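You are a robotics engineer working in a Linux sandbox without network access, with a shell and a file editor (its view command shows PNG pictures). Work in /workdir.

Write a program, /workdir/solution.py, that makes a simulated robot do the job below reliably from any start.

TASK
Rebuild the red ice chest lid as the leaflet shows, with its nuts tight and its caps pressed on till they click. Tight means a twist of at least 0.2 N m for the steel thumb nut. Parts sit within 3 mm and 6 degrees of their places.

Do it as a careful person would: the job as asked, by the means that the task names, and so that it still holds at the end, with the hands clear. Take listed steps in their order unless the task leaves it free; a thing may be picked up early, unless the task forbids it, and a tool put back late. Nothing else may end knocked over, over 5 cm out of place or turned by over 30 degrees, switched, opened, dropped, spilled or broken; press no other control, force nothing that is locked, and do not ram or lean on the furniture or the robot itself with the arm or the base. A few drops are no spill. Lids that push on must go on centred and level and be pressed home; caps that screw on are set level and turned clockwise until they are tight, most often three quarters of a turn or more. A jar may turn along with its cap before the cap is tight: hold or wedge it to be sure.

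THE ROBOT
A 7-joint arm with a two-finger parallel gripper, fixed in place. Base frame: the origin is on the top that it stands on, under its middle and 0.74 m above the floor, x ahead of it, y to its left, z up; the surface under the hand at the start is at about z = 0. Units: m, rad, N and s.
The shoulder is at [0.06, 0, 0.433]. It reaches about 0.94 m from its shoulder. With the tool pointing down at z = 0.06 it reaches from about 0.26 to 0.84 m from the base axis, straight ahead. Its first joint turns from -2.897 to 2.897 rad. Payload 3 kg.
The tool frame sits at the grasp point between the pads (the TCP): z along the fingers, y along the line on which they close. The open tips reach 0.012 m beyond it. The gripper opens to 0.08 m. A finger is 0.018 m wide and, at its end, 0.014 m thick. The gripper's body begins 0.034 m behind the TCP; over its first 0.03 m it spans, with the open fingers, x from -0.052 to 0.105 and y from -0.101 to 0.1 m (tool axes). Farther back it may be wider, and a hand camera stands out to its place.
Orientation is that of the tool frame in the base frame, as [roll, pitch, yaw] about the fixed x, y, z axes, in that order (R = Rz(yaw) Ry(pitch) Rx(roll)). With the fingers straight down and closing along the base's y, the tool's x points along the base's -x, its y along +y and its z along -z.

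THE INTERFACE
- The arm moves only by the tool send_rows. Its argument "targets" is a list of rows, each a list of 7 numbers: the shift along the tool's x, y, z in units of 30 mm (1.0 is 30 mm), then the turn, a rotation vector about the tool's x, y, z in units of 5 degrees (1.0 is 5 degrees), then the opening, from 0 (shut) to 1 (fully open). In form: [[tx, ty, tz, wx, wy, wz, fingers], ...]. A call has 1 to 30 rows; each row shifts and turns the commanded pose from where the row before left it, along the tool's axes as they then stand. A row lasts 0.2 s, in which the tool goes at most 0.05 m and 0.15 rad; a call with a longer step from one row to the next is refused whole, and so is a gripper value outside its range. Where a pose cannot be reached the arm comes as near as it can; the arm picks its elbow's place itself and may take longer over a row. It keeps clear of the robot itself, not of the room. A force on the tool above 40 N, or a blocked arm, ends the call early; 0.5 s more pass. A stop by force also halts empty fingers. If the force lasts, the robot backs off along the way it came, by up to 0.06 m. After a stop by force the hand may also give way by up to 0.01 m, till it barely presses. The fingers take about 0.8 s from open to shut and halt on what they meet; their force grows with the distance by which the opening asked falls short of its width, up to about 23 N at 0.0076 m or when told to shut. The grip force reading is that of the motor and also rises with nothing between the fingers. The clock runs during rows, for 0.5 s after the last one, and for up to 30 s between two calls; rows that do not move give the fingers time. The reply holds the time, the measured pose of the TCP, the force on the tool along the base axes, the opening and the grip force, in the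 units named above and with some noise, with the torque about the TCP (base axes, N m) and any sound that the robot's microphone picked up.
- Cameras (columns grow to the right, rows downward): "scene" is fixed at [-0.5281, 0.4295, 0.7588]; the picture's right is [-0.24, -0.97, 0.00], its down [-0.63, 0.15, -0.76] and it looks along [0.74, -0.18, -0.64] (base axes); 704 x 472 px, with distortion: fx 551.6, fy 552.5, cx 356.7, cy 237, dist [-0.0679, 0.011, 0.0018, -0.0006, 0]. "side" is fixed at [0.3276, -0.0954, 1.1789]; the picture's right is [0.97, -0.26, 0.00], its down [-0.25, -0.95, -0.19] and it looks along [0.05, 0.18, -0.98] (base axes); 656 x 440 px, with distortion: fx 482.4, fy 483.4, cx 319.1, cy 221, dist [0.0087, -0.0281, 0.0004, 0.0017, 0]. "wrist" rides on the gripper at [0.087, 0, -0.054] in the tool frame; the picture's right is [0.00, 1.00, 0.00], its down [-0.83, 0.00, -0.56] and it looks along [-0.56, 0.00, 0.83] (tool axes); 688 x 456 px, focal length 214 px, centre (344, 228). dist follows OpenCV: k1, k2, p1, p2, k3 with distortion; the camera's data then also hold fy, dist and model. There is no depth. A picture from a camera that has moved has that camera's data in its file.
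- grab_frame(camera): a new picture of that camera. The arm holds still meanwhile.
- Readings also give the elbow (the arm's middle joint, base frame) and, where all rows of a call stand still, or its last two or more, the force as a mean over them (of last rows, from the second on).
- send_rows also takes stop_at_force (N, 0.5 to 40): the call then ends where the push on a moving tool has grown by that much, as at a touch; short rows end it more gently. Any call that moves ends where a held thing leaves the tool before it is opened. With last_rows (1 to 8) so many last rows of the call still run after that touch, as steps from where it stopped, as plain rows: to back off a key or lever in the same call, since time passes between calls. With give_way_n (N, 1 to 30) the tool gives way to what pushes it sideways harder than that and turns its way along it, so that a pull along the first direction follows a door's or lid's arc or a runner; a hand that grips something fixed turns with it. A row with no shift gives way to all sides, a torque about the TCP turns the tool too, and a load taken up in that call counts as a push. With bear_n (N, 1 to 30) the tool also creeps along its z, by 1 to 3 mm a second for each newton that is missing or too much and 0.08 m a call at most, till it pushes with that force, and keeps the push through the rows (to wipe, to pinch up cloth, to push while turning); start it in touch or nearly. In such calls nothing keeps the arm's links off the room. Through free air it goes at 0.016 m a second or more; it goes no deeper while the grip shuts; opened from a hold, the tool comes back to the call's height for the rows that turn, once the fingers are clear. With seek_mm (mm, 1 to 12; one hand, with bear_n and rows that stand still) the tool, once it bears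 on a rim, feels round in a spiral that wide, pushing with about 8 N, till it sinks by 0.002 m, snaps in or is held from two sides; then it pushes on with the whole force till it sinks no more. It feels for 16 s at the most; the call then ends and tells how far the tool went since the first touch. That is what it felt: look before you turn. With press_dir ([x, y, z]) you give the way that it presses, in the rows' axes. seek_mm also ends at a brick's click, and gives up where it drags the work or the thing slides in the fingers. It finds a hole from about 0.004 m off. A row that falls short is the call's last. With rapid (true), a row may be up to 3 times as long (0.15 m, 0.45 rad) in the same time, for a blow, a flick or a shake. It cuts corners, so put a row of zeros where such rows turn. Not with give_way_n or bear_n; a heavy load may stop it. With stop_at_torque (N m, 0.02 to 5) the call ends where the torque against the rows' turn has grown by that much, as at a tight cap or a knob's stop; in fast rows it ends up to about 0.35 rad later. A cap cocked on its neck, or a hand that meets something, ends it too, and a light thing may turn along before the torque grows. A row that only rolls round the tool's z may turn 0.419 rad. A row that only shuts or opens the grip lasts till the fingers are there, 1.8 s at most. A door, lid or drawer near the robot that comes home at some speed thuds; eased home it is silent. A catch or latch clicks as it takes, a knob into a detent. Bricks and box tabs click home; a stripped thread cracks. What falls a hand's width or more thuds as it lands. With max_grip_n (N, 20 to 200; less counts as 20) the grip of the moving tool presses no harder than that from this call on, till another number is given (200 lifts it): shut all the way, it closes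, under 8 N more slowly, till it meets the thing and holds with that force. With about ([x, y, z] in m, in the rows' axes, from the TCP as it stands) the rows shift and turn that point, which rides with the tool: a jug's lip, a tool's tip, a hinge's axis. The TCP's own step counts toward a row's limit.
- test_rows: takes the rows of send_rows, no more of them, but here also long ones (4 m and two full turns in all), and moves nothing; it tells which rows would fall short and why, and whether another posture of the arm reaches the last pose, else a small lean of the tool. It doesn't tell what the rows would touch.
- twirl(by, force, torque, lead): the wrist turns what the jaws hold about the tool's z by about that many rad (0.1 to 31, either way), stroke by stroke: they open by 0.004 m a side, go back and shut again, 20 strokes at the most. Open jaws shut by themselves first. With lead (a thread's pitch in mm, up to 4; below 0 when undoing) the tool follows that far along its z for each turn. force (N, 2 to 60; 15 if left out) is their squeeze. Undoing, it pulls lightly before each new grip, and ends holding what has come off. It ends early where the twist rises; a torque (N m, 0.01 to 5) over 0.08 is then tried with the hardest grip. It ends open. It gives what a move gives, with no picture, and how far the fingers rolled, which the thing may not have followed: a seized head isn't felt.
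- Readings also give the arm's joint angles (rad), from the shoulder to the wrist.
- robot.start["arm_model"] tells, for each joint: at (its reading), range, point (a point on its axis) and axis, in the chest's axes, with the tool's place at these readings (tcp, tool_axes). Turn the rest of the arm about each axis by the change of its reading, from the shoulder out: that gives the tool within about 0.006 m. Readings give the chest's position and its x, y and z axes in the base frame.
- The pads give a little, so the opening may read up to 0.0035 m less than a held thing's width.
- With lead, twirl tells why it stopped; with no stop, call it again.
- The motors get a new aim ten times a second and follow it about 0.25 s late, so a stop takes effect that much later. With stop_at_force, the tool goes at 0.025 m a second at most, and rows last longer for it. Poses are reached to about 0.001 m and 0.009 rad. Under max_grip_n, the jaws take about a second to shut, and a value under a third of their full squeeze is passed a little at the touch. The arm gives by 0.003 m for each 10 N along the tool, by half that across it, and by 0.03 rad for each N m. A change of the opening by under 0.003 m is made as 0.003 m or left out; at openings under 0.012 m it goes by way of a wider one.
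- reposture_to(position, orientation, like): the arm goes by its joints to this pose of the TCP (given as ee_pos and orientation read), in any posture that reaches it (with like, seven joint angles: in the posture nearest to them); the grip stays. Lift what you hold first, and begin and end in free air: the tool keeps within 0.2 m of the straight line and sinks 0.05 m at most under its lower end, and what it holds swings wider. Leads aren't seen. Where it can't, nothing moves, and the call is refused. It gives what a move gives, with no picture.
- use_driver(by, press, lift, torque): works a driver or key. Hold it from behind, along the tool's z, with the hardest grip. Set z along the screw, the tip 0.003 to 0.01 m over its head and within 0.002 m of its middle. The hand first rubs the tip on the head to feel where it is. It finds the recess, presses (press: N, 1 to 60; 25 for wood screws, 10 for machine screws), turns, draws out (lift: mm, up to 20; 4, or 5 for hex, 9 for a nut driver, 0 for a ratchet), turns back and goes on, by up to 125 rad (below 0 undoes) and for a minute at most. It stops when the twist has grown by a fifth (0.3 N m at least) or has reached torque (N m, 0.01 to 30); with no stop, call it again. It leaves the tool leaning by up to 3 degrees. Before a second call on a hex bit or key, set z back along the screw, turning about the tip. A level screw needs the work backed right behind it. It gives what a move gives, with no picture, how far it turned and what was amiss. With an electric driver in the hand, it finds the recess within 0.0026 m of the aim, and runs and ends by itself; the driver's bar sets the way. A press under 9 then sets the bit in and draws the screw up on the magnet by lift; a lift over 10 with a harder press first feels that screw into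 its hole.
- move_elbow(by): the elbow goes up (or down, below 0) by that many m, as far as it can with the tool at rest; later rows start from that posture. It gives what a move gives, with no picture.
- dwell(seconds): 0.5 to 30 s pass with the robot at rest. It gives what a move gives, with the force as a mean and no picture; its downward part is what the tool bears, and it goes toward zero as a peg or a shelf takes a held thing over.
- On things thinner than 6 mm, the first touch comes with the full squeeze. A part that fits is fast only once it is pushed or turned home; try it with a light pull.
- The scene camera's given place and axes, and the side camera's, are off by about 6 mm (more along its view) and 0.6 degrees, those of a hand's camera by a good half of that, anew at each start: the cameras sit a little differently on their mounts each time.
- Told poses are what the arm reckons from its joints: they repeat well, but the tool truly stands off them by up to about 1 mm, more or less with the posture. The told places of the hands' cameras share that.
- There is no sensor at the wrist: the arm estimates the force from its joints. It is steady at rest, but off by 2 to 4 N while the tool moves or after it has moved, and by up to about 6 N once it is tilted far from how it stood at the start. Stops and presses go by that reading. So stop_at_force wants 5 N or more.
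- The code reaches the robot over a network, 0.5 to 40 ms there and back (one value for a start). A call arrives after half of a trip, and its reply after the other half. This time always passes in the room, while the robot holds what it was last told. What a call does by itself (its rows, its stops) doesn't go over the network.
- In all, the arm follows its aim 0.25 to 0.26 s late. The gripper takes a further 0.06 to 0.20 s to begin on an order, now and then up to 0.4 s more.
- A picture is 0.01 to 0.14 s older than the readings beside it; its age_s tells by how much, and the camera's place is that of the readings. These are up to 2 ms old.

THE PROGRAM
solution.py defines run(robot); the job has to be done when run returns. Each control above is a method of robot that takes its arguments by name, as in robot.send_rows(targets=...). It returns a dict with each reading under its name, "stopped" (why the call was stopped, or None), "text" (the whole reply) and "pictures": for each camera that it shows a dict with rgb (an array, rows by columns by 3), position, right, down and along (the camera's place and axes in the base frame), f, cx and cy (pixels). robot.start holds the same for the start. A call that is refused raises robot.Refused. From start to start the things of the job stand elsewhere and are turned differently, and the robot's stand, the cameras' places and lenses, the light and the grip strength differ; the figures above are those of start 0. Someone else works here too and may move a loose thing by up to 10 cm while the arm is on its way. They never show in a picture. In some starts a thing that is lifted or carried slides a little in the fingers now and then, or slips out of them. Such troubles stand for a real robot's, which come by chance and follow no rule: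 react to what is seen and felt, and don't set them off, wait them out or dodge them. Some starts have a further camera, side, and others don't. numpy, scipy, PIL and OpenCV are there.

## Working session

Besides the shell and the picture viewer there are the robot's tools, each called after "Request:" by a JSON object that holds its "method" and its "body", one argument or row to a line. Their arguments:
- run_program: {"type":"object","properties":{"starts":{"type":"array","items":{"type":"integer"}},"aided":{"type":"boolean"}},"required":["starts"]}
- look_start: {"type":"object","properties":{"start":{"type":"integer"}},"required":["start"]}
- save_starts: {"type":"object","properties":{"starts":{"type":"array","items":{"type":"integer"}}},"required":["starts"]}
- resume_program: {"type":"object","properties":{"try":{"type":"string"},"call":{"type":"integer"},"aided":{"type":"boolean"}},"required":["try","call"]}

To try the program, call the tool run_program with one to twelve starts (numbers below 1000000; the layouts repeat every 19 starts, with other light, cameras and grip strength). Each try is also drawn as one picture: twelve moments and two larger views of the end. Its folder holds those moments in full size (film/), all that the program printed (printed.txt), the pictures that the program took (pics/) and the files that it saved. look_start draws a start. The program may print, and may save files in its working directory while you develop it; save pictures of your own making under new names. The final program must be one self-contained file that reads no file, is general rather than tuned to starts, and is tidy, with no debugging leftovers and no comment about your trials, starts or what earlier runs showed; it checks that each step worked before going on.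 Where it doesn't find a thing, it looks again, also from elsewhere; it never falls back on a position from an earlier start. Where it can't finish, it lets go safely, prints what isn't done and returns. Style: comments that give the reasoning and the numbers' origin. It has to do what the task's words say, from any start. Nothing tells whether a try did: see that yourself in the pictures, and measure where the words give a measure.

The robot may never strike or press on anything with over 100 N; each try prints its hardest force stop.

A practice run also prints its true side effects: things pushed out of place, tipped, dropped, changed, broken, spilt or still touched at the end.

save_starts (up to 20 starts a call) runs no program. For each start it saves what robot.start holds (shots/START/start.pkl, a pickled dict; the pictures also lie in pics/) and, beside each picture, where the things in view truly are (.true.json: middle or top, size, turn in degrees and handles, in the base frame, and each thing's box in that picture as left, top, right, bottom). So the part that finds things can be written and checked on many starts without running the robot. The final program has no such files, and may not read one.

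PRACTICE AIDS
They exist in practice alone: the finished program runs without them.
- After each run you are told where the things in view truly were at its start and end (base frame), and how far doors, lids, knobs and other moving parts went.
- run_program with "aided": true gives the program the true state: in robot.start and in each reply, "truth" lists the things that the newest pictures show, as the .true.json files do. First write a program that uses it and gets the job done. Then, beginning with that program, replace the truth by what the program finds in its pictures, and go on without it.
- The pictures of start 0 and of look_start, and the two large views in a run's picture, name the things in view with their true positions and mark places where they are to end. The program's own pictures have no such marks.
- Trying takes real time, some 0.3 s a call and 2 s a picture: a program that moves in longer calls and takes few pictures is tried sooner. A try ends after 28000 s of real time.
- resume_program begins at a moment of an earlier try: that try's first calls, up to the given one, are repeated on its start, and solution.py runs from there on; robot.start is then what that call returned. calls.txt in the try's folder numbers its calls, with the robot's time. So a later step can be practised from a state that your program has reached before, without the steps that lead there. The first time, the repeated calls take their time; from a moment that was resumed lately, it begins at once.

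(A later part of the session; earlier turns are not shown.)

Request:
{"method": "run_program", "body": {
  "starts": [153,156,161,163,166,167,168,152,157,159,160,155]
}}

```text
start 153: the program ran to its end; ended at 1157 s after 724 calls; force stops 0; side effects: none; picture: runs/031_start153/film.png
truly, at the start (base frame, m): long foam block middle [0.297, -0.432, 0.015], turned 104.0 degrees; short foam block middle [0.562, -0.426, 0.015], turned 52.0 degrees; short foam block middle [0.089, -0.339, 0.015], turned 168.0 degrees; long foam block middle [0.44, -0.455, 0.015], turned -100.0 degrees; lid liner middle [0.665, -0.207, 0.016], turned -82.0 degrees; hinge leaf middle [0.168, -0.351, 0.006], turned -118.0 degrees; hinge leaf middle [0.202, -0.432, 0.006], turned -23.0 degrees; latch catch middle [0.123, -0.461, 0.008], turned 94.0 degrees; steel thumb nut middle [0.024, -0.517, 0.009], turned -73.0 degrees; steel thumb nut middle [0.153, -0.176, 0.009], turned 125.0 degrees; steel thumb nut middle [0.172, -0.065, 0.009], turned 107.0 degrees; press cap middle [0.239, -0.001, 0.009], turned -6.0 degrees; press cap middle [0.238, -0.115, 0.009], turned -51.0 degrees; press cap middle [0.139, -0.251, 0.009], turned -85.0 degrees; press cap middle [-0.037, -0.28, 0.009], turned -124.0 degrees; lid shell middle [0.39, -0.26, 0.022], turned 180.0 degrees
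truly, at the end (base frame, m): long foam block middle [0.478, -0.263, 0.023], turned 179.0 degrees; short foam block middle [0.419, -0.261, 0.023], turned -2.0 degrees; short foam block middle [0.36, -0.259, 0.023], turned 178.0 degrees; long foam block middle [0.301, -0.257, 0.023], turned 179.0 degrees; lid liner middle [0.389, -0.26, 0.042], turned -1.0 degrees; hinge leaf middle [0.473, -0.347, 0.032], turned 178.0 degrees; hinge leaf middle [0.303, -0.344, 0.032], turned 179.0 degrees; latch catch middle [0.392, -0.173, 0.033], turned 179.0 degrees; steel thumb nut middle [0.473, -0.339, 0.043], turned -23.0 degrees; steel thumb nut middle [0.303, -0.335, 0.043], turned -131.0 degrees; steel thumb nut middle [0.392, -0.183, 0.043], turned 77.0 degrees; press cap middle [0.26, -0.289, 0.039], turned 173.0 degrees; press cap middle [0.262, -0.225, 0.039], turned -7.0 degrees; press cap middle [0.518, -0.295, 0.039], turned 48.0 degrees; press cap middle [0.52, -0.231, 0.039], turned -34.0 degrees; lid shell middle [0.39, -0.26, 0.022], turned 179.0 degrees
The lid is rebuilt.

start 156: the program ran to its end; ended at 1206 s after 823 calls; force stops 0; side effects: none; picture: runs/031_start156/film.png
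truly, at the start (base frame, m): long foam block middle [0.318, -0.429, 0.015], turned -82.0 degrees; short foam block middle [0.543, -0.402, 0.015], turned 96.0 degrees; short foam block middle [0.137, -0.324, 0.015], turned -103.0 degrees; long foam block middle [0.435, -0.432, 0.015], turned -121.0 degrees; lid liner middle [0.671, -0.233, 0.016], turned -99.0 degrees; hinge leaf middle [0.375, -0.066, 0.006], turned -27.0 degrees; hinge leaf middle [0.254, 0.042, 0.006], turned -132.0 degrees; latch catch middle [0.034, -0.212, 0.008], turned -153.0 degrees; steel thumb nut middle [0.121, -0.243, 0.009], turned 44.0 degrees; steel thumb nut middle [0.225, -0.417, 0.009], turned 73.0 degrees; steel thumb nut middle [0.045, -0.146, 0.009], turned 43.0 degrees; press cap middle [0.207, -0.334, 0.009], turned 38.0 degrees; press cap middle [0.301, -0.038, 0.009], turned -18.0 degrees; press cap middle [0.071, -0.397, 0.009], turned 58.0 degrees; press cap middle [0.047, -0.445, 0.009], turned 121.0 degrees; lid shell middle [0.39, -0.26, 0.022], turned 180.0 degrees
truly, at the end (base frame, m): long foam block middle [0.301, -0.258, 0.023], turned -1.0 degrees; short foam block middle [0.36, -0.26, 0.023], turned 179.0 degrees; short foam block middle [0.419, -0.261, 0.023], turned -1.0 degrees; long foam block middle [0.478, -0.262, 0.023], turned 179.0 degrees; lid liner middle [0.389, -0.26, 0.042], turned 179.0 degrees; hinge leaf middle [0.474, -0.348, 0.032], turned 179.0 degrees; hinge leaf middle [0.304, -0.344, 0.032], turned 179.0 degrees; latch catch middle [0.392, -0.173, 0.033], turned 178.0 degrees; steel thumb nut middle [0.303, -0.336, 0.043], turned 140.0 degrees; steel thumb nut middle [0.473, -0.338, 0.043], turned 77.0 degrees; steel thumb nut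 middle [0.391, -0.183, 0.043], turned 86.0 degrees; press cap middle [0.261, -0.226, 0.039], turned 53.0 degrees; press cap middle [0.26, -0.29, 0.039], turned -169.0 degrees; press cap middle [0.518, -0.294, 0.039], turned 102.0 degrees; press cap middle [0.519, -0.23, 0.039], turned -165.0 degrees; lid shell middle [0.39, -0.26, 0.022], turned 179.0 degrees
The lid is rebuilt.

start 161: the program ran to its end; ended at 1456 s after 927 calls; force stops 2, the hardest at 40 N; side effects: none; picture: runs/031_start161/film.png
truly, at the start (base frame, m): long foam block middle [0.298, 0.436, 0.015], turned 93.0 degrees; short foam block middle [0.057, 0.437, 0.015], turned 87.0 degrees; short foam block middle [0.406, 0.419, 0.015], turned 96.0 degrees; long foam block middle [0.172, 0.426, 0.015], turned 87.0 degrees; lid liner middle [-0.071, 0.311, 0.016], turned 91.0 degrees; hinge leaf middle [0.481, 0.125, 0.006], turned 86.0 degrees; hinge leaf middle [0.525, 0.509, 0.006], turned -14.0 degrees; latch catch middle [0.621, 0.449, 0.008], turned 67.0 degrees; steel thumb nut middle [0.16, 0.09, 0.009], turned 4.0 degrees; steel thumb nut middle [0.411, 0.288, 0.009], turned 2.0 degrees; steel thumb nut middle [0.399, 0.178, 0.009], turned 156.0 degrees; press cap middle [0.453, 0.278, 0.009], turned -56.0 degrees; press cap middle [0.501, 0.429, 0.009], turned 29.0 degrees; press cap middle [0.384, 0.118, 0.009], turned 149.0 degrees; press cap middle [0.504, 0.306, 0.009], turned -48.0 degrees; lid shell middle [0.21, 0.26, 0.022], turned 0.0 degrees
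truly, at the end (base frame, m): long foam block middle [0.298, 0.261, 0.023], turned 0.0 degrees; short foam block middle [0.18, 0.262, 0.023], turned 0.0 degrees; short foam block middle [0.239, 0.261, 0.023], turned 180.0 degrees; long foam block middle [0.122, 0.262, 0.023], turned 180.0 degrees; lid liner middle [0.209, 0.261, 0.042], turned 0.0 degrees; hinge leaf middle [0.295, 0.346, 0.032], turned 0.0 degrees; hinge leaf middle [0.125, 0.347, 0.032], turned 0.0 degrees; latch catch middle [0.209, 0.173, 0.034], turned 0.0 degrees; steel thumb nut middle [0.21, 0.184, 0.043], turned -50.0 degrees; steel thumb nut middle [0.125, 0.338, 0.043], turned 24.0 degrees; steel thumb nut middle [0.295, 0.337, 0.043], turned -179.0 degrees; press cap middle [0.081, 0.293, 0.039], turned -10.0 degrees; press cap middle [0.339, 0.228, 0.039], turned 28.0 degrees; press cap middle [0.081, 0.229, 0.039], turned -151.0 degrees; press cap middle [0.339, 0.292, 0.039], turned -32.0 degrees; lid shell middle [0.21, 0.261, 0.022], turned 0.0 degrees
reposture_to was refused: it found no way there; nothing moved; trying again
reposture_to was refused: it found no way there; nothing moved; trying again
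The lid is rebuilt.

start 163: the program ran to its end; ended at 1159 s after 730 calls; force stops 0; side effects: none; picture: runs/031_start163/film.png
truly, at the start (base frame, m): long foam block middle [0.605, -0.011, 0.015], turned 28.0 degrees; short foam block middle [0.467, 0.179, 0.015], turned 48.0 degrees; short foam block middle [0.85, -0.18, 0.015], turned -104.0 degrees; long foam block middle [0.541, 0.082, 0.015], turned 44.0 degrees; lid liner middle [0.243, 0.149, 0.016], turned 52.0 degrees; hinge leaf middle [0.453, -0.435, 0.006], turned 109.0 degrees; hinge leaf middle [0.296, -0.26, 0.006], turned 122.0 degrees; latch catch middle [0.662, -0.095, 0.008], turned -51.0 degrees; steel thumb nut middle [0.682, -0.169, 0.009], turned 48.0 degrees; steel thumb nut middle [0.564, -0.228, 0.009], turned 0.0 degrees; steel thumb nut middle [0.746, -0.111, 0.009], turned 160.0 degrees; press cap middle [0.601, -0.363, 0.009], turned -139.0 degrees; press cap middle [0.364, -0.333, 0.009], turned -20.0 degrees; press cap middle [0.431, -0.277, 0.009], turned -134.0 degrees; press cap middle [0.695, -0.318, 0.009], turned 61.0 degrees
truly, at the end (base frame, m): long foam block middle [0.377, -0.006, 0.023], turned 134.0 degrees; short foam block middle [0.418, -0.049, 0.023], turned -46.0 degrees; short foam block middle [0.459, -0.091, 0.023], turned -46.0 degrees; long foam block middle [0.499, -0.134, 0.023], turned -46.0 degrees; lid liner middle [0.439, -0.071, 0.042], turned -46.0 degrees; hinge leaf middle [0.559, -0.072, 0.032], turned -45.0 degrees; hinge leaf middle [0.441, 0.05, 0.032], turned -46.0 degrees; latch catch middle [0.375, -0.131, 0.034], turned -46.0 degrees; steel thumb nut middle [0.383, -0.124, 0.043], turned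 23.0 degrees; steel thumb nut middle [0.435, 0.044, 0.043], turned 11.0 degrees; steel thumb nut middle [0.553, -0.079, 0.043], turned -88.0 degrees; press cap middle [0.505, -0.186, 0.039], turned -127.0 degrees; press cap middle [0.372, 0.045, 0.039], turned 42.0 degrees; press cap middle [0.326, 0.0, 0.039], turned 2.0 degrees; press cap middle [0.551, -0.142, 0.039], turned 74.0 degrees; lid shell middle [0.438, -0.071, 0.022], turned -46.0 degrees
the latch is not where it was seen; trying again
the nut slipped out of the fingers; trying again
The lid is rebuilt.

start 166: the program ran to its end; ended at 1541 s after 1049 calls; force stops 2, the hardest at 40 N; side effects: none; picture: runs/031_start166/film.png
truly, at the start (base frame, m): long foam block middle [0.644, -0.196, 0.015], turned -143.0 degrees; short foam block middle [0.451, 0.134, 0.015], turned 44.0 degrees; short foam block middle [0.705, -0.393, 0.015], turned -10.0 degrees; long foam block middle [0.593, 0.019, 0.015], turned 58.0 degrees; lid liner middle [0.276, 0.185, 0.016], turned 44.0 degrees; hinge leaf middle [0.85, -0.132, 0.006], turned -108.0 degrees; hinge leaf middle [0.793, -0.209, 0.006], turned -31.0 degrees; latch catch middle [0.66, -0.082, 0.008], turned -134.0 degrees; steel thumb nut middle [0.571, -0.266, 0.009], turned 62.0 degrees; steel thumb nut middle [0.394, -0.35, 0.009], turned -163.0 degrees; steel thumb nut middle [0.728, -0.309, 0.009], turned -31.0 degrees; press cap middle [0.582, -0.426, 0.009], turned -94.0 degrees; press cap middle [0.432, -0.25, 0.009], turned 170.0 degrees; press cap middle [0.345, -0.374, 0.009], turned 109.0 degrees; press cap middle [0.703, -0.133, 0.009], turned -96.0 degrees; lid shell middle [0.438, -0.071, 0.022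], turned -45.0 degrees
truly, at the end (base frame, m): long foam block middle [0.375, -0.007, 0.023], turned -45.0 degrees; short foam block middle [0.459, -0.09, 0.023], turned 135.0 degrees; long foam block middle [0.501, -0.131, 0.023], turned 135.0 degrees; lid liner middle [0.438, -0.069, 0.042], turned -45.0 degrees; hinge leaf middle [0.558, -0.069, 0.032], turned -45.0 degrees; hinge leaf middle [0.439, 0.052, 0.032], turned -45.0 degrees; latch catch middle [0.376, -0.131, 0.033], turned -46.0 degrees; steel thumb nut middle [0.384, -0.124, 0.043], turned 35.0 degrees; steel thumb nut middle [0.432, 0.045, 0.043], turned -147.0 degrees; steel thumb nut middle [0.553, -0.075, 0.043], turned -43.0 degrees; press cap middle [0.369, 0.044, 0.039], turned -50.0 degrees; press cap middle [0.507, -0.184, 0.039], turned -175.0 degrees; press cap middle [0.324, -0.001, 0.039], turned -99.0 degrees; press cap middle [0.552, -0.138, 0.04], turned -97.0 degrees; lid shell middle [0.438, -0.07, 0.022], turned -45.0 degrees; lid leaflet middle [0.664, 0.18, 0.133], turned -45.0 degrees
the arm was stopped on its way: stopped in row 12: the held thing left the tool; the commanded pose is now the measured one; trying again
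the arm was stopped on its way: stopped in row 6: the held thing left the tool; the commanded pose is now the measured one; trying again
The lid is rebuilt.

start 167: the program ran to its end; ended at 513 s after 240 calls; force stops 0; side effects: none; picture: runs/031_start167/film.png
truly, at the start (base frame, m): long foam block middle [0.611, -0.031, 0.015], turned 44.0 degrees; short foam block middle [0.436, 0.14, 0.015], turned 36.0 degrees; short foam block middle [0.879, -0.098, 0.015], turned -174.0 degrees; long foam block middle [0.529, 0.087, 0.015], turned 51.0 degrees; lid liner middle [0.264, 0.145, 0.016], turned 37.0 degrees; hinge leaf middle [0.624, -0.232, 0.006], turned -82.0 degrees; hinge leaf middle [0.728, -0.284, 0.006], turned -37.0 degrees; latch catch middle [0.675, -0.123, 0.008], turned -68.0 degrees; steel thumb nut middle [0.558, -0.27, 0.009], turned 0.0 degrees; steel thumb nut middle [0.435, -0.359, 0.009], turned 109.0 degrees; steel thumb nut middle [0.597, -0.31, 0.009], turned -45.0 degrees; press cap middle [0.512, -0.413, 0.009], turned -53.0 degrees; press cap middle [0.773, -0.2, 0.009], turned 17.0 degrees; press cap middle [0.856, -0.187, 0.009], turned -100.0 degrees; press cap middle [0.766, -0.152, 0.009], turned 34.0 degrees
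truly, at the end (base frame, m): long foam block middle [0.375, -0.007, 0.023], turned -45.0 degrees; short foam block middle [0.418, -0.049, 0.023], turned -45.0 degrees; short foam block middle [0.956, -0.117, 0.015], turned 179.0 degrees; long foam block middle [0.529, 0.087, 0.015], turned 51.0 degrees; lid liner middle [0.264, 0.145, 0.016], turned 37.0 degrees; hinge leaf middle [0.624, -0.232, 0.006], turned -82.0 degrees; hinge leaf middle [0.728, -0.284, 0.006], turned -37.0 degrees; latch catch middle [0.675, -0.123, 0.008], turned -68.0 degrees; steel thumb nut middle [0.558, -0.27, 0.009], turned 0.0 degrees; steel thumb nut middle [0.435, -0.359, 0.009], turned 109.0 degrees; steel thumb nut middle [0.597, -0.31, 0.009], turned -45.0 degrees; press cap middle [0.512, -0.413, 0.009], turned -53.0 degrees; press cap middle [0.773, -0.2, 0.009], turned 17.0 degrees; press cap middle [0.856, -0.187, 0.009], turned -100.0 degrees; press cap middle [0.766, -0.152, 0.009], turned 34.0 degrees; lid shell middle [0.438, -0.071, 0.022], turned -45.0 degrees
the short foam is not where it was seen; trying again
no short foam can be reached; trying again
no short foam can be reached; trying again
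no short foam can be reached; trying again
no short foam can be reached; trying again
no short foam can be reached; trying again
no short foam can be reached; trying again
no short foam can be reached; trying again
no short foam can be reached; trying again
no short foam can be reached; trying again
Stopped, because no short foam can be reached. Not done: short foam, long foam, hinge, hinge, latch, nut, nut, nut, liner, cap, cap, cap, cap.

start 168: the program ran to its end; ended at 1379 s after 899 calls; force stops 0; side effects: none; picture: runs/031_start168/film.png
truly, at the start (base frame, m): long foam block middle [0.423, 0.382, 0.015], turned -95.0 degrees; short foam block middle [0.06, 0.411, 0.015], turned 119.0 degrees; short foam block middle [0.358, 0.448, 0.015], turned 80.0 degrees; long foam block middle [0.249, 0.439, 0.015], turned 72.0 degrees; lid liner middle [-0.068, 0.315, 0.016], turned 89.0 degrees; hinge leaf middle [0.582, 0.137, 0.006], turned 111.0 degrees; hinge leaf middle [0.599, 0.306, 0.006], turned 177.0 degrees; latch catch middle [0.525, 0.507, 0.008], turned -93.0 degrees; steel thumb nut middle [0.424, 0.123, 0.009], turned -37.0 degrees; steel thumb nut middle [0.591, 0.204, 0.009], turned 78.0 degrees; steel thumb nut middle [0.454, 0.317, 0.009], turned 8.0 degrees; press cap middle [0.411, 0.29, 0.009], turned -177.0 degrees; press cap middle [0.526, 0.34, 0.009], turned -37.0 degrees; press cap middle [0.648, 0.374, 0.009], turned -23.0 degrees; press cap middle [0.427, 0.24, 0.009], turned 111.0 degrees; lid leaflet middle [0.21, 0.592, 0.133], turned 0.0 degrees
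truly, at the end (base frame, m): long foam block middle [0.123, 0.259, 0.023], turned -180.0 degrees; short foam block middle [0.182, 0.26, 0.023], turned -180.0 degrees; short foam block middle [0.241, 0.259, 0.023], turned 1.0 degrees; long foam block middle [0.3, 0.259, 0.023], turned 0.0 degrees; lid liner middle [0.211, 0.259, 0.042], turned 0.0 degrees; hinge leaf middle [0.296, 0.344, 0.032], turned 0.0 degrees; hinge leaf middle [0.127, 0.345, 0.032], turned 0.0 degrees; latch catch middle [0.211, 0.172, 0.034], turned 0.0 degrees; steel thumb nut middle [0.211, 0.182, 0.043], turned 72.0 degrees; steel thumb nut middle [0.126, 0.336, 0.043], turned 117.0 degrees; steel thumb nut middle [0.296, 0.336, 0.043], turned 0.0 degrees; press cap middle [0.34, 0.291, 0.039], turned -153.0 degrees; press cap middle [0.082, 0.291, 0.039], turned 158.0 degrees; press cap middle [0.34, 0.227, 0.039], turned -24.0 degrees; press cap middle [0.082, 0.227, 0.039], turned -158.0 degrees; lid shell middle [0.211, 0.259, 0.022], turned 0.0 degrees
the fingers closed to 0 mm on the cap; trying again
The lid is rebuilt.

start 152: the program ran to its end; ended at 1361 s after 860 calls; force stops 0; side effects: none; picture: runs/031_start152/film.png
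truly, at the start (base frame, m): long foam block middle [0.357, 0.441, 0.015], turned 79.0 degrees; short foam block middle [0.079, 0.428, 0.015], turned 89.0 degrees; short foam block middle [0.541, 0.407, 0.015], turned -114.0 degrees; long foam block middle [0.184, 0.431, 0.015], turned 80.0 degrees; lid liner middle [-0.087, 0.325, 0.016], turned 77.0 degrees; hinge leaf middle [0.406, 0.233, 0.006], turned 52.0 degrees; hinge leaf middle [0.615, 0.243, 0.006], turned -177.0 degrees; latch catch middle [0.648, 0.434, 0.008], turned 145.0 degrees; steel thumb nut middle [0.475, 0.162, 0.009], turned -116.0 degrees; steel thumb nut middle [0.362, -0.013, 0.009], turned 170.0 degrees; steel thumb nut middle [0.321, 0.13, 0.009], turned 109.0 degrees; press cap middle [0.59, 0.133, 0.009], turned -41.0 degrees; press cap middle [0.488, 0.491, 0.009], turned -64.0 degrees; press cap middle [0.479, 0.337, 0.009], turned 142.0 degrees; press cap middle [0.222, 0.059, 0.009], turned -100.0 degrees; lid leaflet middle [0.194, 0.589, 0.133], turned 0.0 degrees
truly, at the end (base frame, m): long foam block middle [0.298, 0.259, 0.023], turned 179.0 degrees; short foam block middle [0.24, 0.26, 0.023], turned -1.0 degrees; short foam block middle [0.181, 0.261, 0.023], turned -1.0 degrees; long foam block middle [0.122, 0.262, 0.023], turned -1.0 degrees; lid liner middle [0.209, 0.261, 0.042], turned -1.0 degrees; hinge leaf middle [0.296, 0.345, 0.032], turned -1.0 degrees; hinge leaf middle [0.126, 0.348, 0.032], turned -1.0 degrees; latch catch middle [0.207, 0.173, 0.034], turned -1.0 degrees; steel thumb nut middle [0.127, 0.339, 0.043], turned -65.0 degrees; steel thumb nut middle [0.296, 0.335, 0.043], turned -145.0 degrees; steel thumb nut middle [0.208, 0.183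, 0.043], turned -171.0 degrees; press cap middle [0.082, 0.295, 0.04], turned 33.0 degrees; press cap middle [0.338, 0.225, 0.039], turned -79.0 degrees; press cap middle [0.08, 0.231, 0.039], turned -172.0 degrees; press cap middle [0.34, 0.289, 0.039], turned 153.0 degrees; lid shell middle [0.21, 0.26, 0.022], turned -1.0 degrees
a move with the liner was stopped: stopped in row 9: the force on the tool changed by as much as was asked; the commanded pose now lies on the row's line, as far along as the tool got; trying again
The lid is rebuilt.

start 157: the program ran to its end; ended at 1313 s after 918 calls; force stops 1, the hardest at 40 N; side effects: none; picture: runs/031_start157/film.png
truly, at the start (base frame, m): long foam block middle [0.378, 0.252, 0.015], turned 41.0 degrees; short foam block middle [0.196, 0.422, 0.015], turned 154.0 degrees; short foam block middle [0.313, -0.003, 0.015], turned 152.0 degrees; long foam block middle [0.266, 0.307, 0.015], turned 58.0 degrees; lid liner middle [-0.011, 0.311, 0.016], turned 48.0 degrees; hinge leaf middle [0.286, -0.091, 0.006], turned 49.0 degrees; hinge leaf middle [0.432, -0.172, 0.006], turned 73.0 degrees; latch catch middle [0.437, 0.13, 0.008], turned -36.0 degrees; steel thumb nut middle [0.436, -0.024, 0.009], turned -161.0 degrees; steel thumb nut middle [0.373, 0.092, 0.009], turned 54.0 degrees; press cap middle [0.38, -0.032, 0.009], turned -51.0 degrees; press cap middle [0.565, 0.075, 0.009], turned 4.0 degrees; press cap middle [0.393, -0.092, 0.009], turned 7.0 degrees; press cap middle [0.48, 0.073, 0.009], turned 147.0 degrees
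truly, at the end (base frame, m): long foam block middle [0.129, 0.239, 0.023], turned 135.0 degrees; short foam block middle [0.171, 0.197, 0.023], turned 135.0 degrees; short foam block middle [0.213, 0.156, 0.023], turned 134.0 degrees; long foam block middle [0.255, 0.114, 0.023], turned 135.0 degrees; lid liner middle [0.192, 0.177, 0.042], turned 135.0 degrees; hinge leaf middle [0.312, 0.177, 0.032], turned -45.0 degrees; hinge leaf middle [0.193, 0.297, 0.032], turned -45.0 degrees; latch catch middle [0.13, 0.114, 0.034], turned -45.0 degrees; steel thumb nut middle [0.307, 0.171, 0.043], turned -105.0 degrees; steel thumb nut middle [0.187, 0.291, 0.043], turned 128.0 degrees; press cap middle [0.306, 0.108, 0.04], turned 40.0 degrees; press cap middle [0.078, 0.245, 0.039], turned 107.0 degrees; press cap middle [0.26, 0.063, 0.04], turned 111.0 degrees; press cap middle [0.124, 0.291, 0.04], turned -123.0 degrees; lid shell middle [0.192, 0.177, 0.022], turned -45.0 degrees; lid leaflet middle [0.425, 0.411, 0.133], turned -45.0 degrees
a move with the liner was stopped: stopped in row 1: the force on the tool passed its limit at 40 N (the readings are from after the stop); the commanded pose is now the measured one; trying again
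The lid is rebuilt.

start 159: the program ran to its end; ended at 1545 s after 955 calls; force stops 3, the hardest at 40 N; side effects: none; picture: runs/031_start159/film.png
truly, at the start (base frame, m): long foam block middle [0.429, -0.098, 0.015], turned -88.0 degrees; short foam block middle [0.43, 0.183, 0.015], turned 94.0 degrees; short foam block middle [0.417, -0.174, 0.015], turned 147.0 degrees; long foam block middle [0.422, 0.036, 0.015], turned -103.0 degrees; lid liner middle [0.223, 0.264, 0.016], turned -10.0 degrees; hinge leaf middle [0.169, -0.215, 0.006], turned 123.0 degrees; hinge leaf middle [0.311, -0.405, 0.006], turned -64.0 degrees; latch catch middle [0.521, -0.285, 0.008], turned -37.0 degrees; steel thumb nut middle [0.192, -0.42, 0.009], turned 42.0 degrees; steel thumb nut middle [0.186, -0.337, 0.009], turned 124.0 degrees; steel thumb nut middle [0.386, -0.379, 0.009], turned 69.0 degrees; press cap middle [0.251, -0.19, 0.009], turned 177.0 degrees; press cap middle [0.206, -0.278, 0.009], turned -97.0 degrees; press cap middle [0.286, -0.327, 0.009], turned -63.0 degrees; press cap middle [-0.011, -0.143, 0.009], turned -1.0 degrees
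truly, at the end (base frame, m): long foam block middle [0.259, -0.097, 0.023], turned -90.0 degrees; short foam block middle [0.258, -0.038, 0.023], turned 90.0 degrees; short foam block middle [0.258, 0.022, 0.023], turned -90.0 degrees; long foam block middle [0.258, 0.08, 0.023], turned -90.0 degrees; lid liner middle [0.259, -0.009, 0.042], turned 90.0 degrees; hinge leaf middle [0.344, -0.093, 0.032], turned -90.0 degrees; hinge leaf middle [0.344, 0.075, 0.032], turned -91.0 degrees; latch catch middle [0.172, -0.01, 0.034], turned -90.0 degrees; steel thumb nut middle [0.336, -0.094, 0.043], turned 110.0 degrees; steel thumb nut middle [0.182, -0.009, 0.043], turned -160.0 degrees; steel thumb nut middle [0.336, 0.076, 0.043], turned 122.0 degrees; press cap middle [0.227, -0.138, 0.039], turned 176.0 degrees; press cap middle [0.291, 0.12, 0.039], turned 26.0 degrees; press cap middle [0.227, 0.12, 0.039], turned 57.0 degrees; press cap middle [0.291, -0.138, 0.039], turned 60.0 degrees; lid shell middle [0.259, -0.009, 0.022], turned -90.0 degrees
the arm was stopped on its way: stopped in row 10: the held thing left the tool; the commanded pose is now the measured one; trying again
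the short foam slipped out of the fingers; trying again
the cap did not go into its seat; trying again
the lid slipped out of the fingers; trying again
The lid is rebuilt.

start 160: the program ran to its end; ended at 1118 s after 703 calls; force stops 1, the hardest at 40 N; side effects: none; picture: runs/031_start160/film.png
truly, at the start (base frame, m): long foam block middle [0.594, -0.006, 0.015], turned 60.0 degrees; short foam block middle [0.415, 0.194, 0.015], turned -28.0 degrees; short foam block middle [0.62, -0.106, 0.015], turned 133.0 degrees; long foam block middle [0.532, 0.092, 0.015], turned 28.0 degrees; lid liner middle [0.235, 0.197, 0.016], turned 49.0 degrees; hinge leaf middle [0.761, -0.117, 0.006], turned -124.0 degrees; hinge leaf middle [0.301, -0.206, 0.006], turned 69.0 degrees; latch catch middle [0.688, -0.142, 0.008], turned -47.0 degrees; steel thumb nut middle [0.817, -0.06, 0.009], turned -1.0 degrees; steel thumb nut middle [0.577, -0.275, 0.009], turned -18.0 degrees; steel thumb nut middle [0.753, -0.268, 0.009], turned -151.0 degrees; press cap middle [0.57, -0.187, 0.009], turned 149.0 degrees; press cap middle [0.61, -0.345, 0.009], turned -75.0 degrees; press cap middle [0.771, -0.042, 0.009], turned 51.0 degrees; press cap middle [0.539, -0.305, 0.009], turned 179.0 degrees; lid shell middle [0.403, -0.035, 0.022], turned -45.0 degrees
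truly, at the end (base frame, m): long foam block middle [0.34, 0.027, 0.023], turned 136.0 degrees; short foam block middle [0.381, -0.014, 0.023], turned -44.0 degrees; short foam block middle [0.423, -0.055, 0.023], turned 136.0 degrees; long foam block middle [0.467, -0.097, 0.023], turned 137.0 degrees; lid liner middle [0.402, -0.035, 0.042], turned 136.0 degrees; hinge leaf middle [0.522, -0.033, 0.032], turned -44.0 degrees; hinge leaf middle [0.401, 0.084, 0.032], turned -44.0 degrees; latch catch middle [0.342, -0.099, 0.034], turned -43.0 degrees; steel thumb nut middle [0.349, -0.091, 0.043], turned -18.0 degrees; steel thumb nut middle [0.395, 0.079, 0.043], turned 5.0 degrees; steel thumb nut middle [0.517, -0.039, 0.043], turned -158.0 degrees; press cap middle [0.332, 0.077, 0.039], turned 180.0 degrees; press cap middle [0.473, -0.148, 0.039], turned -59.0 degrees; press cap middle [0.518, -0.102, 0.039], turned 44.0 degrees; press cap middle [0.288, 0.031, 0.039], turned -46.0 degrees; lid shell middle [0.403, -0.035, 0.022], turned -44.0 degrees
the liner slipped out of the fingers; trying again
The lid is rebuilt.

start 155: the program ran to its end; ended at 1416 s after 923 calls; force stops 2, the hardest at 40 N; side effects: none; picture: runs/031_start155/film.png
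truly, at the start (base frame, m): long foam block middle [0.361, 0.505, 0.015], turned 166.0 degrees; short foam block middle [-0.207, 0.418, 0.015], turned 98.0 degrees; short foam block middle [0.158, 0.445, 0.015], turned -108.0 degrees; long foam block middle [0.051, 0.436, 0.015], turned -43.0 degrees; lid liner middle [-0.283, 0.201, 0.016], turned 84.0 degrees; hinge leaf middle [0.333, 0.248, 0.006], turned 52.0 degrees; hinge leaf middle [0.46, 0.208, 0.006], turned 23.0 degrees; latch catch middle [0.247, 0.262, 0.008], turned -131.0 degrees; steel thumb nut middle [0.222, 0.079, 0.009], turned -166.0 degrees; steel thumb nut middle [0.316, 0.394, 0.009], turned 149.0 degrees; steel thumb nut middle [0.253, 0.35, 0.009], turned 161.0 degrees; press cap middle [0.187, 0.358, 0.009], turned 121.0 degrees; press cap middle [0.355, 0.163, 0.009], turned -69.0 degrees; press cap middle [0.278, 0.479, 0.009], turned -4.0 degrees; press cap middle [0.305, 0.072, 0.009], turned 111.0 degrees
truly, at the end (base frame, m): long foam block middle [0.097, 0.259, 0.023], turned 180.0 degrees; short foam block middle [0.039, 0.26, 0.023], turned 0.0 degrees; short foam block middle [-0.021, 0.259, 0.023], turned 0.0 degrees; long foam block middle [-0.079, 0.259, 0.023], turned 0.0 degrees; lid liner middle [0.009, 0.259, 0.042], turned -180.0 degrees; hinge leaf middle [0.093, 0.344, 0.032], turned 0.0 degrees; hinge leaf middle [-0.076, 0.345, 0.032], turned 0.0 degrees; latch catch middle [0.009, 0.171, 0.034], turned 0.0 degrees; steel thumb nut middle [0.009, 0.182, 0.043], turned 164.0 degrees; steel thumb nut middle [0.094, 0.336, 0.043], turned -164.0 degrees; steel thumb nut middle [-0.076, 0.336, 0.043], turned -152.0 degrees; press cap middle [-0.12, 0.227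, 0.039], turned -164.0 degrees; press cap middle [0.138, 0.291, 0.039], turned 16.0 degrees; press cap middle [-0.12, 0.291, 0.04], turned 70.0 degrees; press cap middle [0.138, 0.227, 0.039], turned -68.0 degrees; lid shell middle [0.009, 0.259, 0.022], turned 0.0 degrees
the long foam is not where it was seen; trying again
The lid is rebuilt.
```

```bash
cd /workdir; ls dev/src; grep -n "#" runs/031_start167/log.txt | cut -c1-230 | sed -n 20,90p
```

```text
00_head.py
10_geometry.py
20_robot.py
30_shapes.py
40_vision.py
45_finding.py
50_bench.py
60_hands.py
70_job.py
80_run.py
54:# hardship cap 0.7
55:# hardship cap 0.5
56:# hardship cap 0.1
57:# hardship cap 0.1
58:# ===== long foam cpu 29
59:# pick long foam at [ 94. 149.   0.] cost 5.2 price 4.5 lean 10 rough 
63:# inspect [('long foam', np.float64(0.99), np.int64(95)), ('short foam', np.float64(0.81), np.int64(63))] [ 0.57 -0.42  0.  ]
67:# last look 0.89 78 [ 0.13 -0.32  0.  ]
84:# studied long foam [ 357.87 -280.26   14.91] 0.98 tilt 0.24621015920746936
85:# pick long foam at [  90.57 -206.37    0.  ] cost 0.3 price 0.0 lean 0  
89:# inspect [('long foam', np.float64(0.91), np.int64(87))] [-0.42  0.43  0.  ]
93:# last look 0.98 82 [-0.12 -0.    0.  ]
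102:# shell 0.99 196 [0.71 0.59 0.48 0.07]
105:# down [0.1  0.89 0.3 ]
106:# down [0.1  0.89 0.3 ]
107:# down [0.1  0.89 0.3 ]
108:# down [0.1  0.89 0.3 ]
115:# pressed [-0.33  0.76 -1.  ]
124:# follow 0.95 462 [0.06 0.24] 0.012051382792266526
125:# verify long foam 0.93 86 [-0.31 -0.76] 0.7730018398711361
126:# ===== short foam cpu 51
127:# pick short foam at [-150.  149.    0.] cost 2.1 price 0.6 lean 0  
131:# inspect [('short foam', np.float64(0.96), np.int64(75)), ('long foam', np.float64(0.7), np.int64(67))] [-0.31 -0.94  0.  ]
135:# last look 0.87 45 [0.54 0.54 0.  ]
142:# shell 0.99 125 [0.02 0.29 0.25 0.12]
145:# down [ 0.24  0.22 -0.2 ]
146:# down [ 0.24  0.22 -0.2 ]
147:# down [ 0.24  0.22 -0.2 ]
148:# down [ 0.24  0.22 -0.2 ]
155:# pressed [-0.11  0.38 -0.5 ]
164:# follow 0.95 403 [-0.1  -0.11] -0.039990782039513055
165:# verify short foam 0.68 63 [-0.52  0.01] 0.4237758511227113
166:# ===== short foam cpu 56
167:# pick short foam at [332. 291.   0.] cost 5.4 price 5.0 lean 20 rough 
172:# inspect [('short foam', np.float64(0.94), np.int64(73)), ('long foam', np.float64(0.57), np.int64(55))] [-0.15 -0.96  0.  ]
176:# last look 0.31 18 [-7.31 -2.99  0.  ]
178:# pick short foam at [332.56 290.21   0.  ] cost 5.0 price 5.0 lean 20 rough 
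182:# inspect [('short foam', np.float64(0.4), np.int64(31))] [-4.68  7.7   0.  ]
183:##  the short foam is not where it was seen; trying again
193:# listed [('short foam', [0.957, -0.115], 0.9), ('cap', [0.856, -0.186], 0.8), ('cap', [0.766, -0.151], 0.71)]
200:# inspect [('short foam', np.float64(0.98), np.int64(153)), ('long foam', np.float64(0.58), np.int64(111))] [-0.6  -1.65  0.  ]
201:##  no short foam can be reached; trying again
209:# listed [('short foam', [0.956, -0.116], 0.91), ('cap', [0.856, -0.186], 0.82)]
215:# inspect [('short foam', np.float64(0.88), np.int64(137)), ('long foam', np.float64(0.53), np.int64(101))] [-0.08 -0.22  0.  ]
216:##  no short foam can be reached; trying again
224:# listed [('short foam', [0.956, -0.116], 0.91), ('cap', [0.856, -0.186], 0.82)]
230:# inspect [('short foam', np.float64(0.85), np.int64(133)), ('long foam', np.float64(0.48), np.int64(93))] [-0.06  0.14  0.  ]
231:##  no short foam can be reached; trying again
239:# listed [('short foam', [0.956, -0.116], 0.91), ('cap', [0.856, -0.186], 0.82)]
245:# inspect [('short foam', np.float64(0.87), np.int64(136)), ('long foam', np.float64(0.53), np.int64(102))] [ 0.05 -0.05  0.  ]
246:##  no short foam can be reached; trying again
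254:# listed [('short foam', [0.956, -0.116], 0.91), ('cap', [0.856, -0.186], 0.82)]
260:# inspect [('short foam', np.float64(0.92), np.int64(143)), ('long foam', np.float64(0.55), np.int64(105))] [-0.09  0.03  0.  ]
261:##  no short foam can be reached; trying again
269:# listed [('short foam', [0.956, -0.116], 0.92), ('cap', [0.856, -0.186], 0.82)]
275:# inspect [('short foam', np.float64(0.96), np.int64(149)), ('long foam', np.float64(0.57), np.int64(109))] [0.07 0.1  0.  ]
276:##  no short foam can be reached; trying again
284:# listed [('short foam', [0.956, -0.116], 0.91), ('cap', [0.856, -0.186], 0.82)]
290:# inspect [('short foam', np.float64(0.97), np.int64(152)), ('long foam', np.float64(0.56), np.int64(107))] [-0.44  0.05  0.  ]
291:##  no short foam can be reached; trying again
299:# listed [('short foam', [0.956, -0.116], 0.92), ('cap', [0.856, -0.186], 0.82)]
305:# inspect [('short foam', np.float64(0.96), np.int64(149)), ('long foam', np.float64(0.53), np.int64(102))] [ 0.07 -0.25  0.  ]
306:##  no short foam can be reached; trying again
314:# listed [('short foam', [0.956, -0.116], 0.91), ('cap', [0.856, -0.186], 0.82)]
320:# inspect [('short foam', np.float64(0.9), np.int64(140)), ('long foam', np.float64(0.54), np.int64(104))] [0.32 0.07 0.  ]
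321:##  no short foam can be reached; trying again
```

View /workdir/runs/031_start167/film.png

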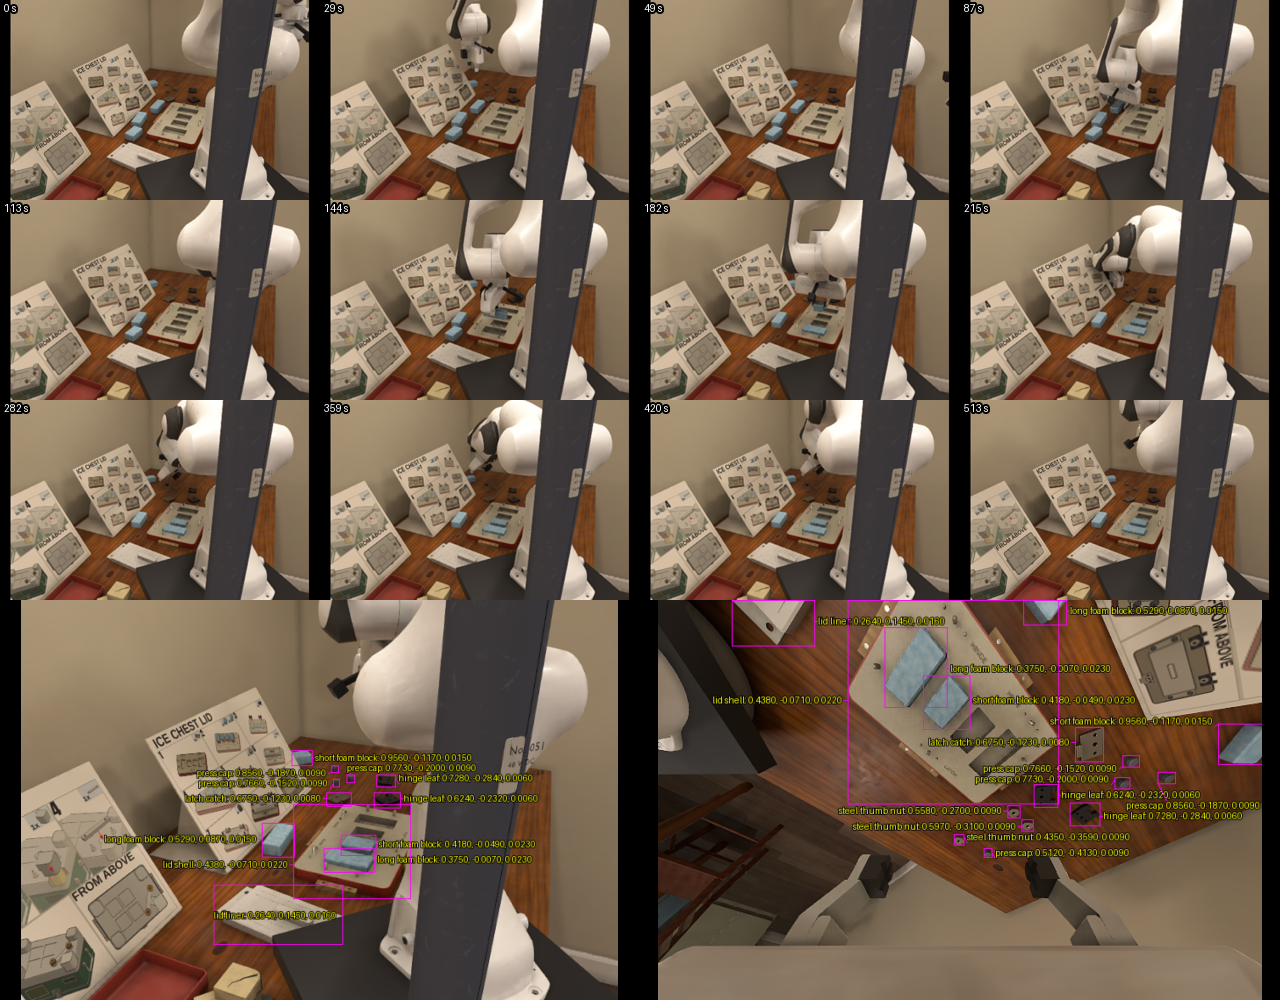

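```bash
cd /workdir; sed -n 167,183p runs/031_start167/log.txt | cut -c1-260; cat dev/t_dry.py | head -70; ls shots | tr '\n' ' '
```

```text
# pick short foam at [332. 291.   0.] cost 5.4 price 5.0 lean 20 rough 
115 t207 send_rows [0.0, 0.0, 0.0, 0.0, 0.0, 0.0, 59.8, 1] -> [0.3666, -0.1934, 0.1198] F [-1.68, 1.57, -1.67] T [0.15, -0.26, -0.33] op 0.06 0.1 
116 t210 reposture_to [0.613, -0.225, 0.086] -> [0.6128, -0.2255, 0.0853] F [-2.7, -0.4, -1.8] T [0.09, -0.23, -0.05] op 0.06 0.0 q [-0.46, 0.77, 0.02, 1.89, 0.58, 0.61, -0.83] 
117 t212 reposture_to [0.854, -0.099, 0.1] -> [0.8535, -0.0989, 0.0997] F [-2.1, -0.4, -0.7] T [0.0, -0.38, 0.05] op 0.06 0.0 q [-0.22, 1.16, 0.12, 1.22, 0.0, 0.44, -1.9] 
118 grab_frame pic 29
# inspect [('short foam', np.float64(0.94), np.int64(73)), ('long foam', np.float64(0.57), np.int64(55))] [-0.15 -0.96  0.  ]
119 t213 send_rows [0.3, 0.3, 39.9, -0.0, 0.7, 2.0, 59.8, 2] -> [0.8666, -0.0986, 0.0624] F [-1.4, -1.6, -1.5] T [0.2, -0.39, 0.06] op 0.06 0.3 
120 t215 send_rows [-0.0, 0.0, 35.0, -0.0, -0.0, -0.0, 59.8, 2] 6 -> [0.8788, -0.0973, 0.03] F [-1.4, -2.0, -1.8] T [0.15, -0.41, 0.03] op 0.06 0.1 
121 grab_frame pic 30
# last look 0.31 18 [-7.31 -2.99  0.  ]
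122 t217 send_rows [-0.0, 0.0, -75.0, -0.0, -0.0, -0.0, 59.8, 4] -> [0.8528, -0.0989, 0.1006] F [-1.2, -0.6, -0.1] T [0.03, -0.21, -0.18] op 0.06 0.0 
# pick short foam at [332.56 290.21   0.  ] cost 5.0 price 5.0 lean 20 rough 
123 t219 send_rows [0.0, 0.0, 0.0, 0.0, 0.0, 0.0, 59.8, 1] -> [0.853, -0.099, 0.1005] F [-0.97, -0.57, 0.28] T [0.06, -0.17, -0.13] op 0.06 0.0 
124 t220 reposture_to [0.854, -0.099, 0.1] -> [0.8531, -0.099, 0.1005] F [-1.0, -1.4, -1.1] T [0.19, -0.35, 0.04] op 0.06 0.0 q [-0.19, 1.15, 0.09, 1.23, 0.04, 0.43, -1.88] 
125 grab_frame pic 31
# inspect [('short foam', np.float64(0.4), np.int64(31))] [-4.68  7.7   0.  ]
##  the short foam is not where it was seen; trying again
"""Planner-level dry run: a kinematic robot and perfect sight."""
from t_lay import *
from t_pick import LEAF, desc
import sol, traceback, types
T0=time.process_time()
def log(*w): print(f"[{time.process_time()-T0:4.0f}s]",*w,flush=True)
class Fake:
    class Refused(Exception): pass
    def __init__(s,n):
        s.start=pickle.load(open(f'/workdir/shots/{n}/start.pkl','rb')); s.k=Kinematics(s.start); s.q=np.array(s.start['joint angles']); s.aim=tool_pose(s.start); s.op=0.08; s.calls=0
    def reply(s,stopped=None,text=''):
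        s.calls+=1
        return {'ee_pos':s.aim[:3,3].tolist(),'orientation':Rotation.from_matrix(s.aim[:3,:3]).as_euler('xyz').tolist(),'joint angles':s.q.tolist(),'opening':s.op,'stopped':stopped,'text':text}
    def send_rows(s,targets,**k):
        for r in targets:
            g=s.aim@shift(*np.array(r[:3])*0.03)@turn(*np.array(r[3:6])*5*DEG)
            q,ok=s.k.solve(g[None],s.q[None],20,0.0)
            if not ok[0]:
                log('   row out of reach',g[:3,3]); return s.reply(None,'out of reach')
            s.q,s.aim=q[0],g
            s.op=r[6]*0.08 if r[6]>0 else s.width
        return s.reply()
    width=0.0
    def reposture_to(s,position,orientation,like):
        s.aim=tool_pose(dict(ee_pos=position,orientation=orientation)); s.q=np.array(like); return s.reply()
    def test_rows(s,targets): return {'text':'every row is in reach'}
def dry(n,seed=None):
    r=Fake(n); job=Job(r); b,e,h,a=job.bench,job.eyes,job.hands,job.arm; pose=LAY[n]
    def loc(p): return f"({', '.join(f'{v:.3f}' for v in (inverse(b.frame)@p)[:2,3])}, {heading(inverse(b.frame)@p)/DEG:.0f})"
    def find_shell():
        b.frame=b.nest=b.shell=level(pose[0],pose[1],pose[2]*DEG); b.bounds=[0.62,-0.375,0.43]
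        x,y,an=LEAF.get(n,(0,0.332,0)); b.leaflet=b.frame@level(x,y,an*DEG)@shift(y=-0.0965)
        b.loose=[Part(KIND[t['name']],true_pose(t),1) for t in things(n) if t['name'] in KIND]
        for kind,need in NEEDED.items():
            have=sum(p.kind==kind for p in b.loose)
            if have<need: log('   not in the start pictures:',kind,need-have)
        X,Y=np.meshgrid(b.LINE,b.LINE); b.wood=(X<0.62)&(X>-0.8)&(Y>-0.375)&(Y<0.43)
        for p in b.loose+[Part('shell',b.shell)]:
            P=carry(b.frame,np.stack([X,Y,0*X+0.002],-1)); b.wood&=p.box(0.005).distance(P)>0
        return []
    e.find_shell=find_shell; e.survey=lambda v:None; e.snap=lambda:types.SimpleNamespace(tool=a.aim,posture=a.joints)
    def follow():
        v=e.look_round((*b.shell[:2,3],DECK),carry(b.shell,RIM[::4,0]),(0.17,0.22))
        if len(v)<2: log('   follow_shell views',len(v))
        return v
    e.follow_shell=follow; e.search=lambda *k:None; e.hunt=lambda s:s.merit==1 and b.loose.append(s)
    b.shell_in=lambda v,n:b.shell; h.has_moved=lambda p:False; job.is_seated=lambda *k:True; job.shell_turned=lambda s:True
    h.inspect=lambda p:None; e.take_stock=lambda *k:None; e.check=lambda ps:[setattr(p,"merit",1.0) for p in ps]; h.draw_in=lambda r:None
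    pick,shut,set_down,drag,mount=h.pick,h.shut,h.set_down,h.drag,job.mount
    rng=np.random.default_rng(seed); moved={}; last=[None]
    def shove(p):
        for _ in range(50):
            ang,far=rng.uniform(0,2*np.pi),rng.uniform(0.03,0.1)
            new=shift(far*np.cos(ang),far*np.sin(ang))@p.pose@turn(z=rng.uniform(-1.2,1.2)); q=Part(p.kind,new); body=q.spheres
            L=carry(inverse(b.frame),body[:,:3])
            if L[:,0].max()<0.6 and L[:,1].min()>-0.37 and L[:,1].max()<0.41 and clearance(b.obstacles(p)+STAND,body[None,:,:3],body[:,3])[0]>0.008:
                last[0]=(p,p.pose,new); p.pose=new; moved[p]=1; log('  SHOVE',p.kind,loc(new)); return True
    recover=job.recover
    def recover2(t):
        if last[0] and last[0][0] in b.loose:
            p,old,new=last[0]; log('  FAIL',n,p.kind,loc(new),'now',loc(p.pose),t); p.pose=old; last[0]=None
            pickle.dump(dict(n=n,kind=p.kind,pose=new,loose=[(q.kind,q.pose) for q in b.loose if q is not p],shell=b.shell,mounted=len(b.mounted),frame=b.frame,leaflet=b.leaflet,wood=b.wood),open(f'/workdir/dev/mc/{n}_{seed}_{len(moved)}.pkl','wb'))
        recover(t)
    job.recover=recover2
    def pick2(reach):
        r.width=reach.grip.width
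        if seed is not None and reach.part.kind in NEEDED and reach.part not in moved and rng.random()<0.4 and shove(reach.part): return False
        if reach.way.cost>3 or h.depth: log('  '*h.depth,'  pick',desc(reach),loc(reach.part.pose))
        return pick(reach)
    def set_down2(way,part): log('  '*h.depth,'  set down',part.kind,loc(part.pose)); set_down(way,part)
0 1 10 11 12 13 133 14 141 15 16 17 18 2 3 4 5 6 7 8 9 
```

Request:
{"method": "save_starts", "body": {
  "starts": [167]
}}

```text
shots/167: start.pkl, pics/000_scene.true.json, pics/000_wrist.true.json, pics/000_side.true.json
```

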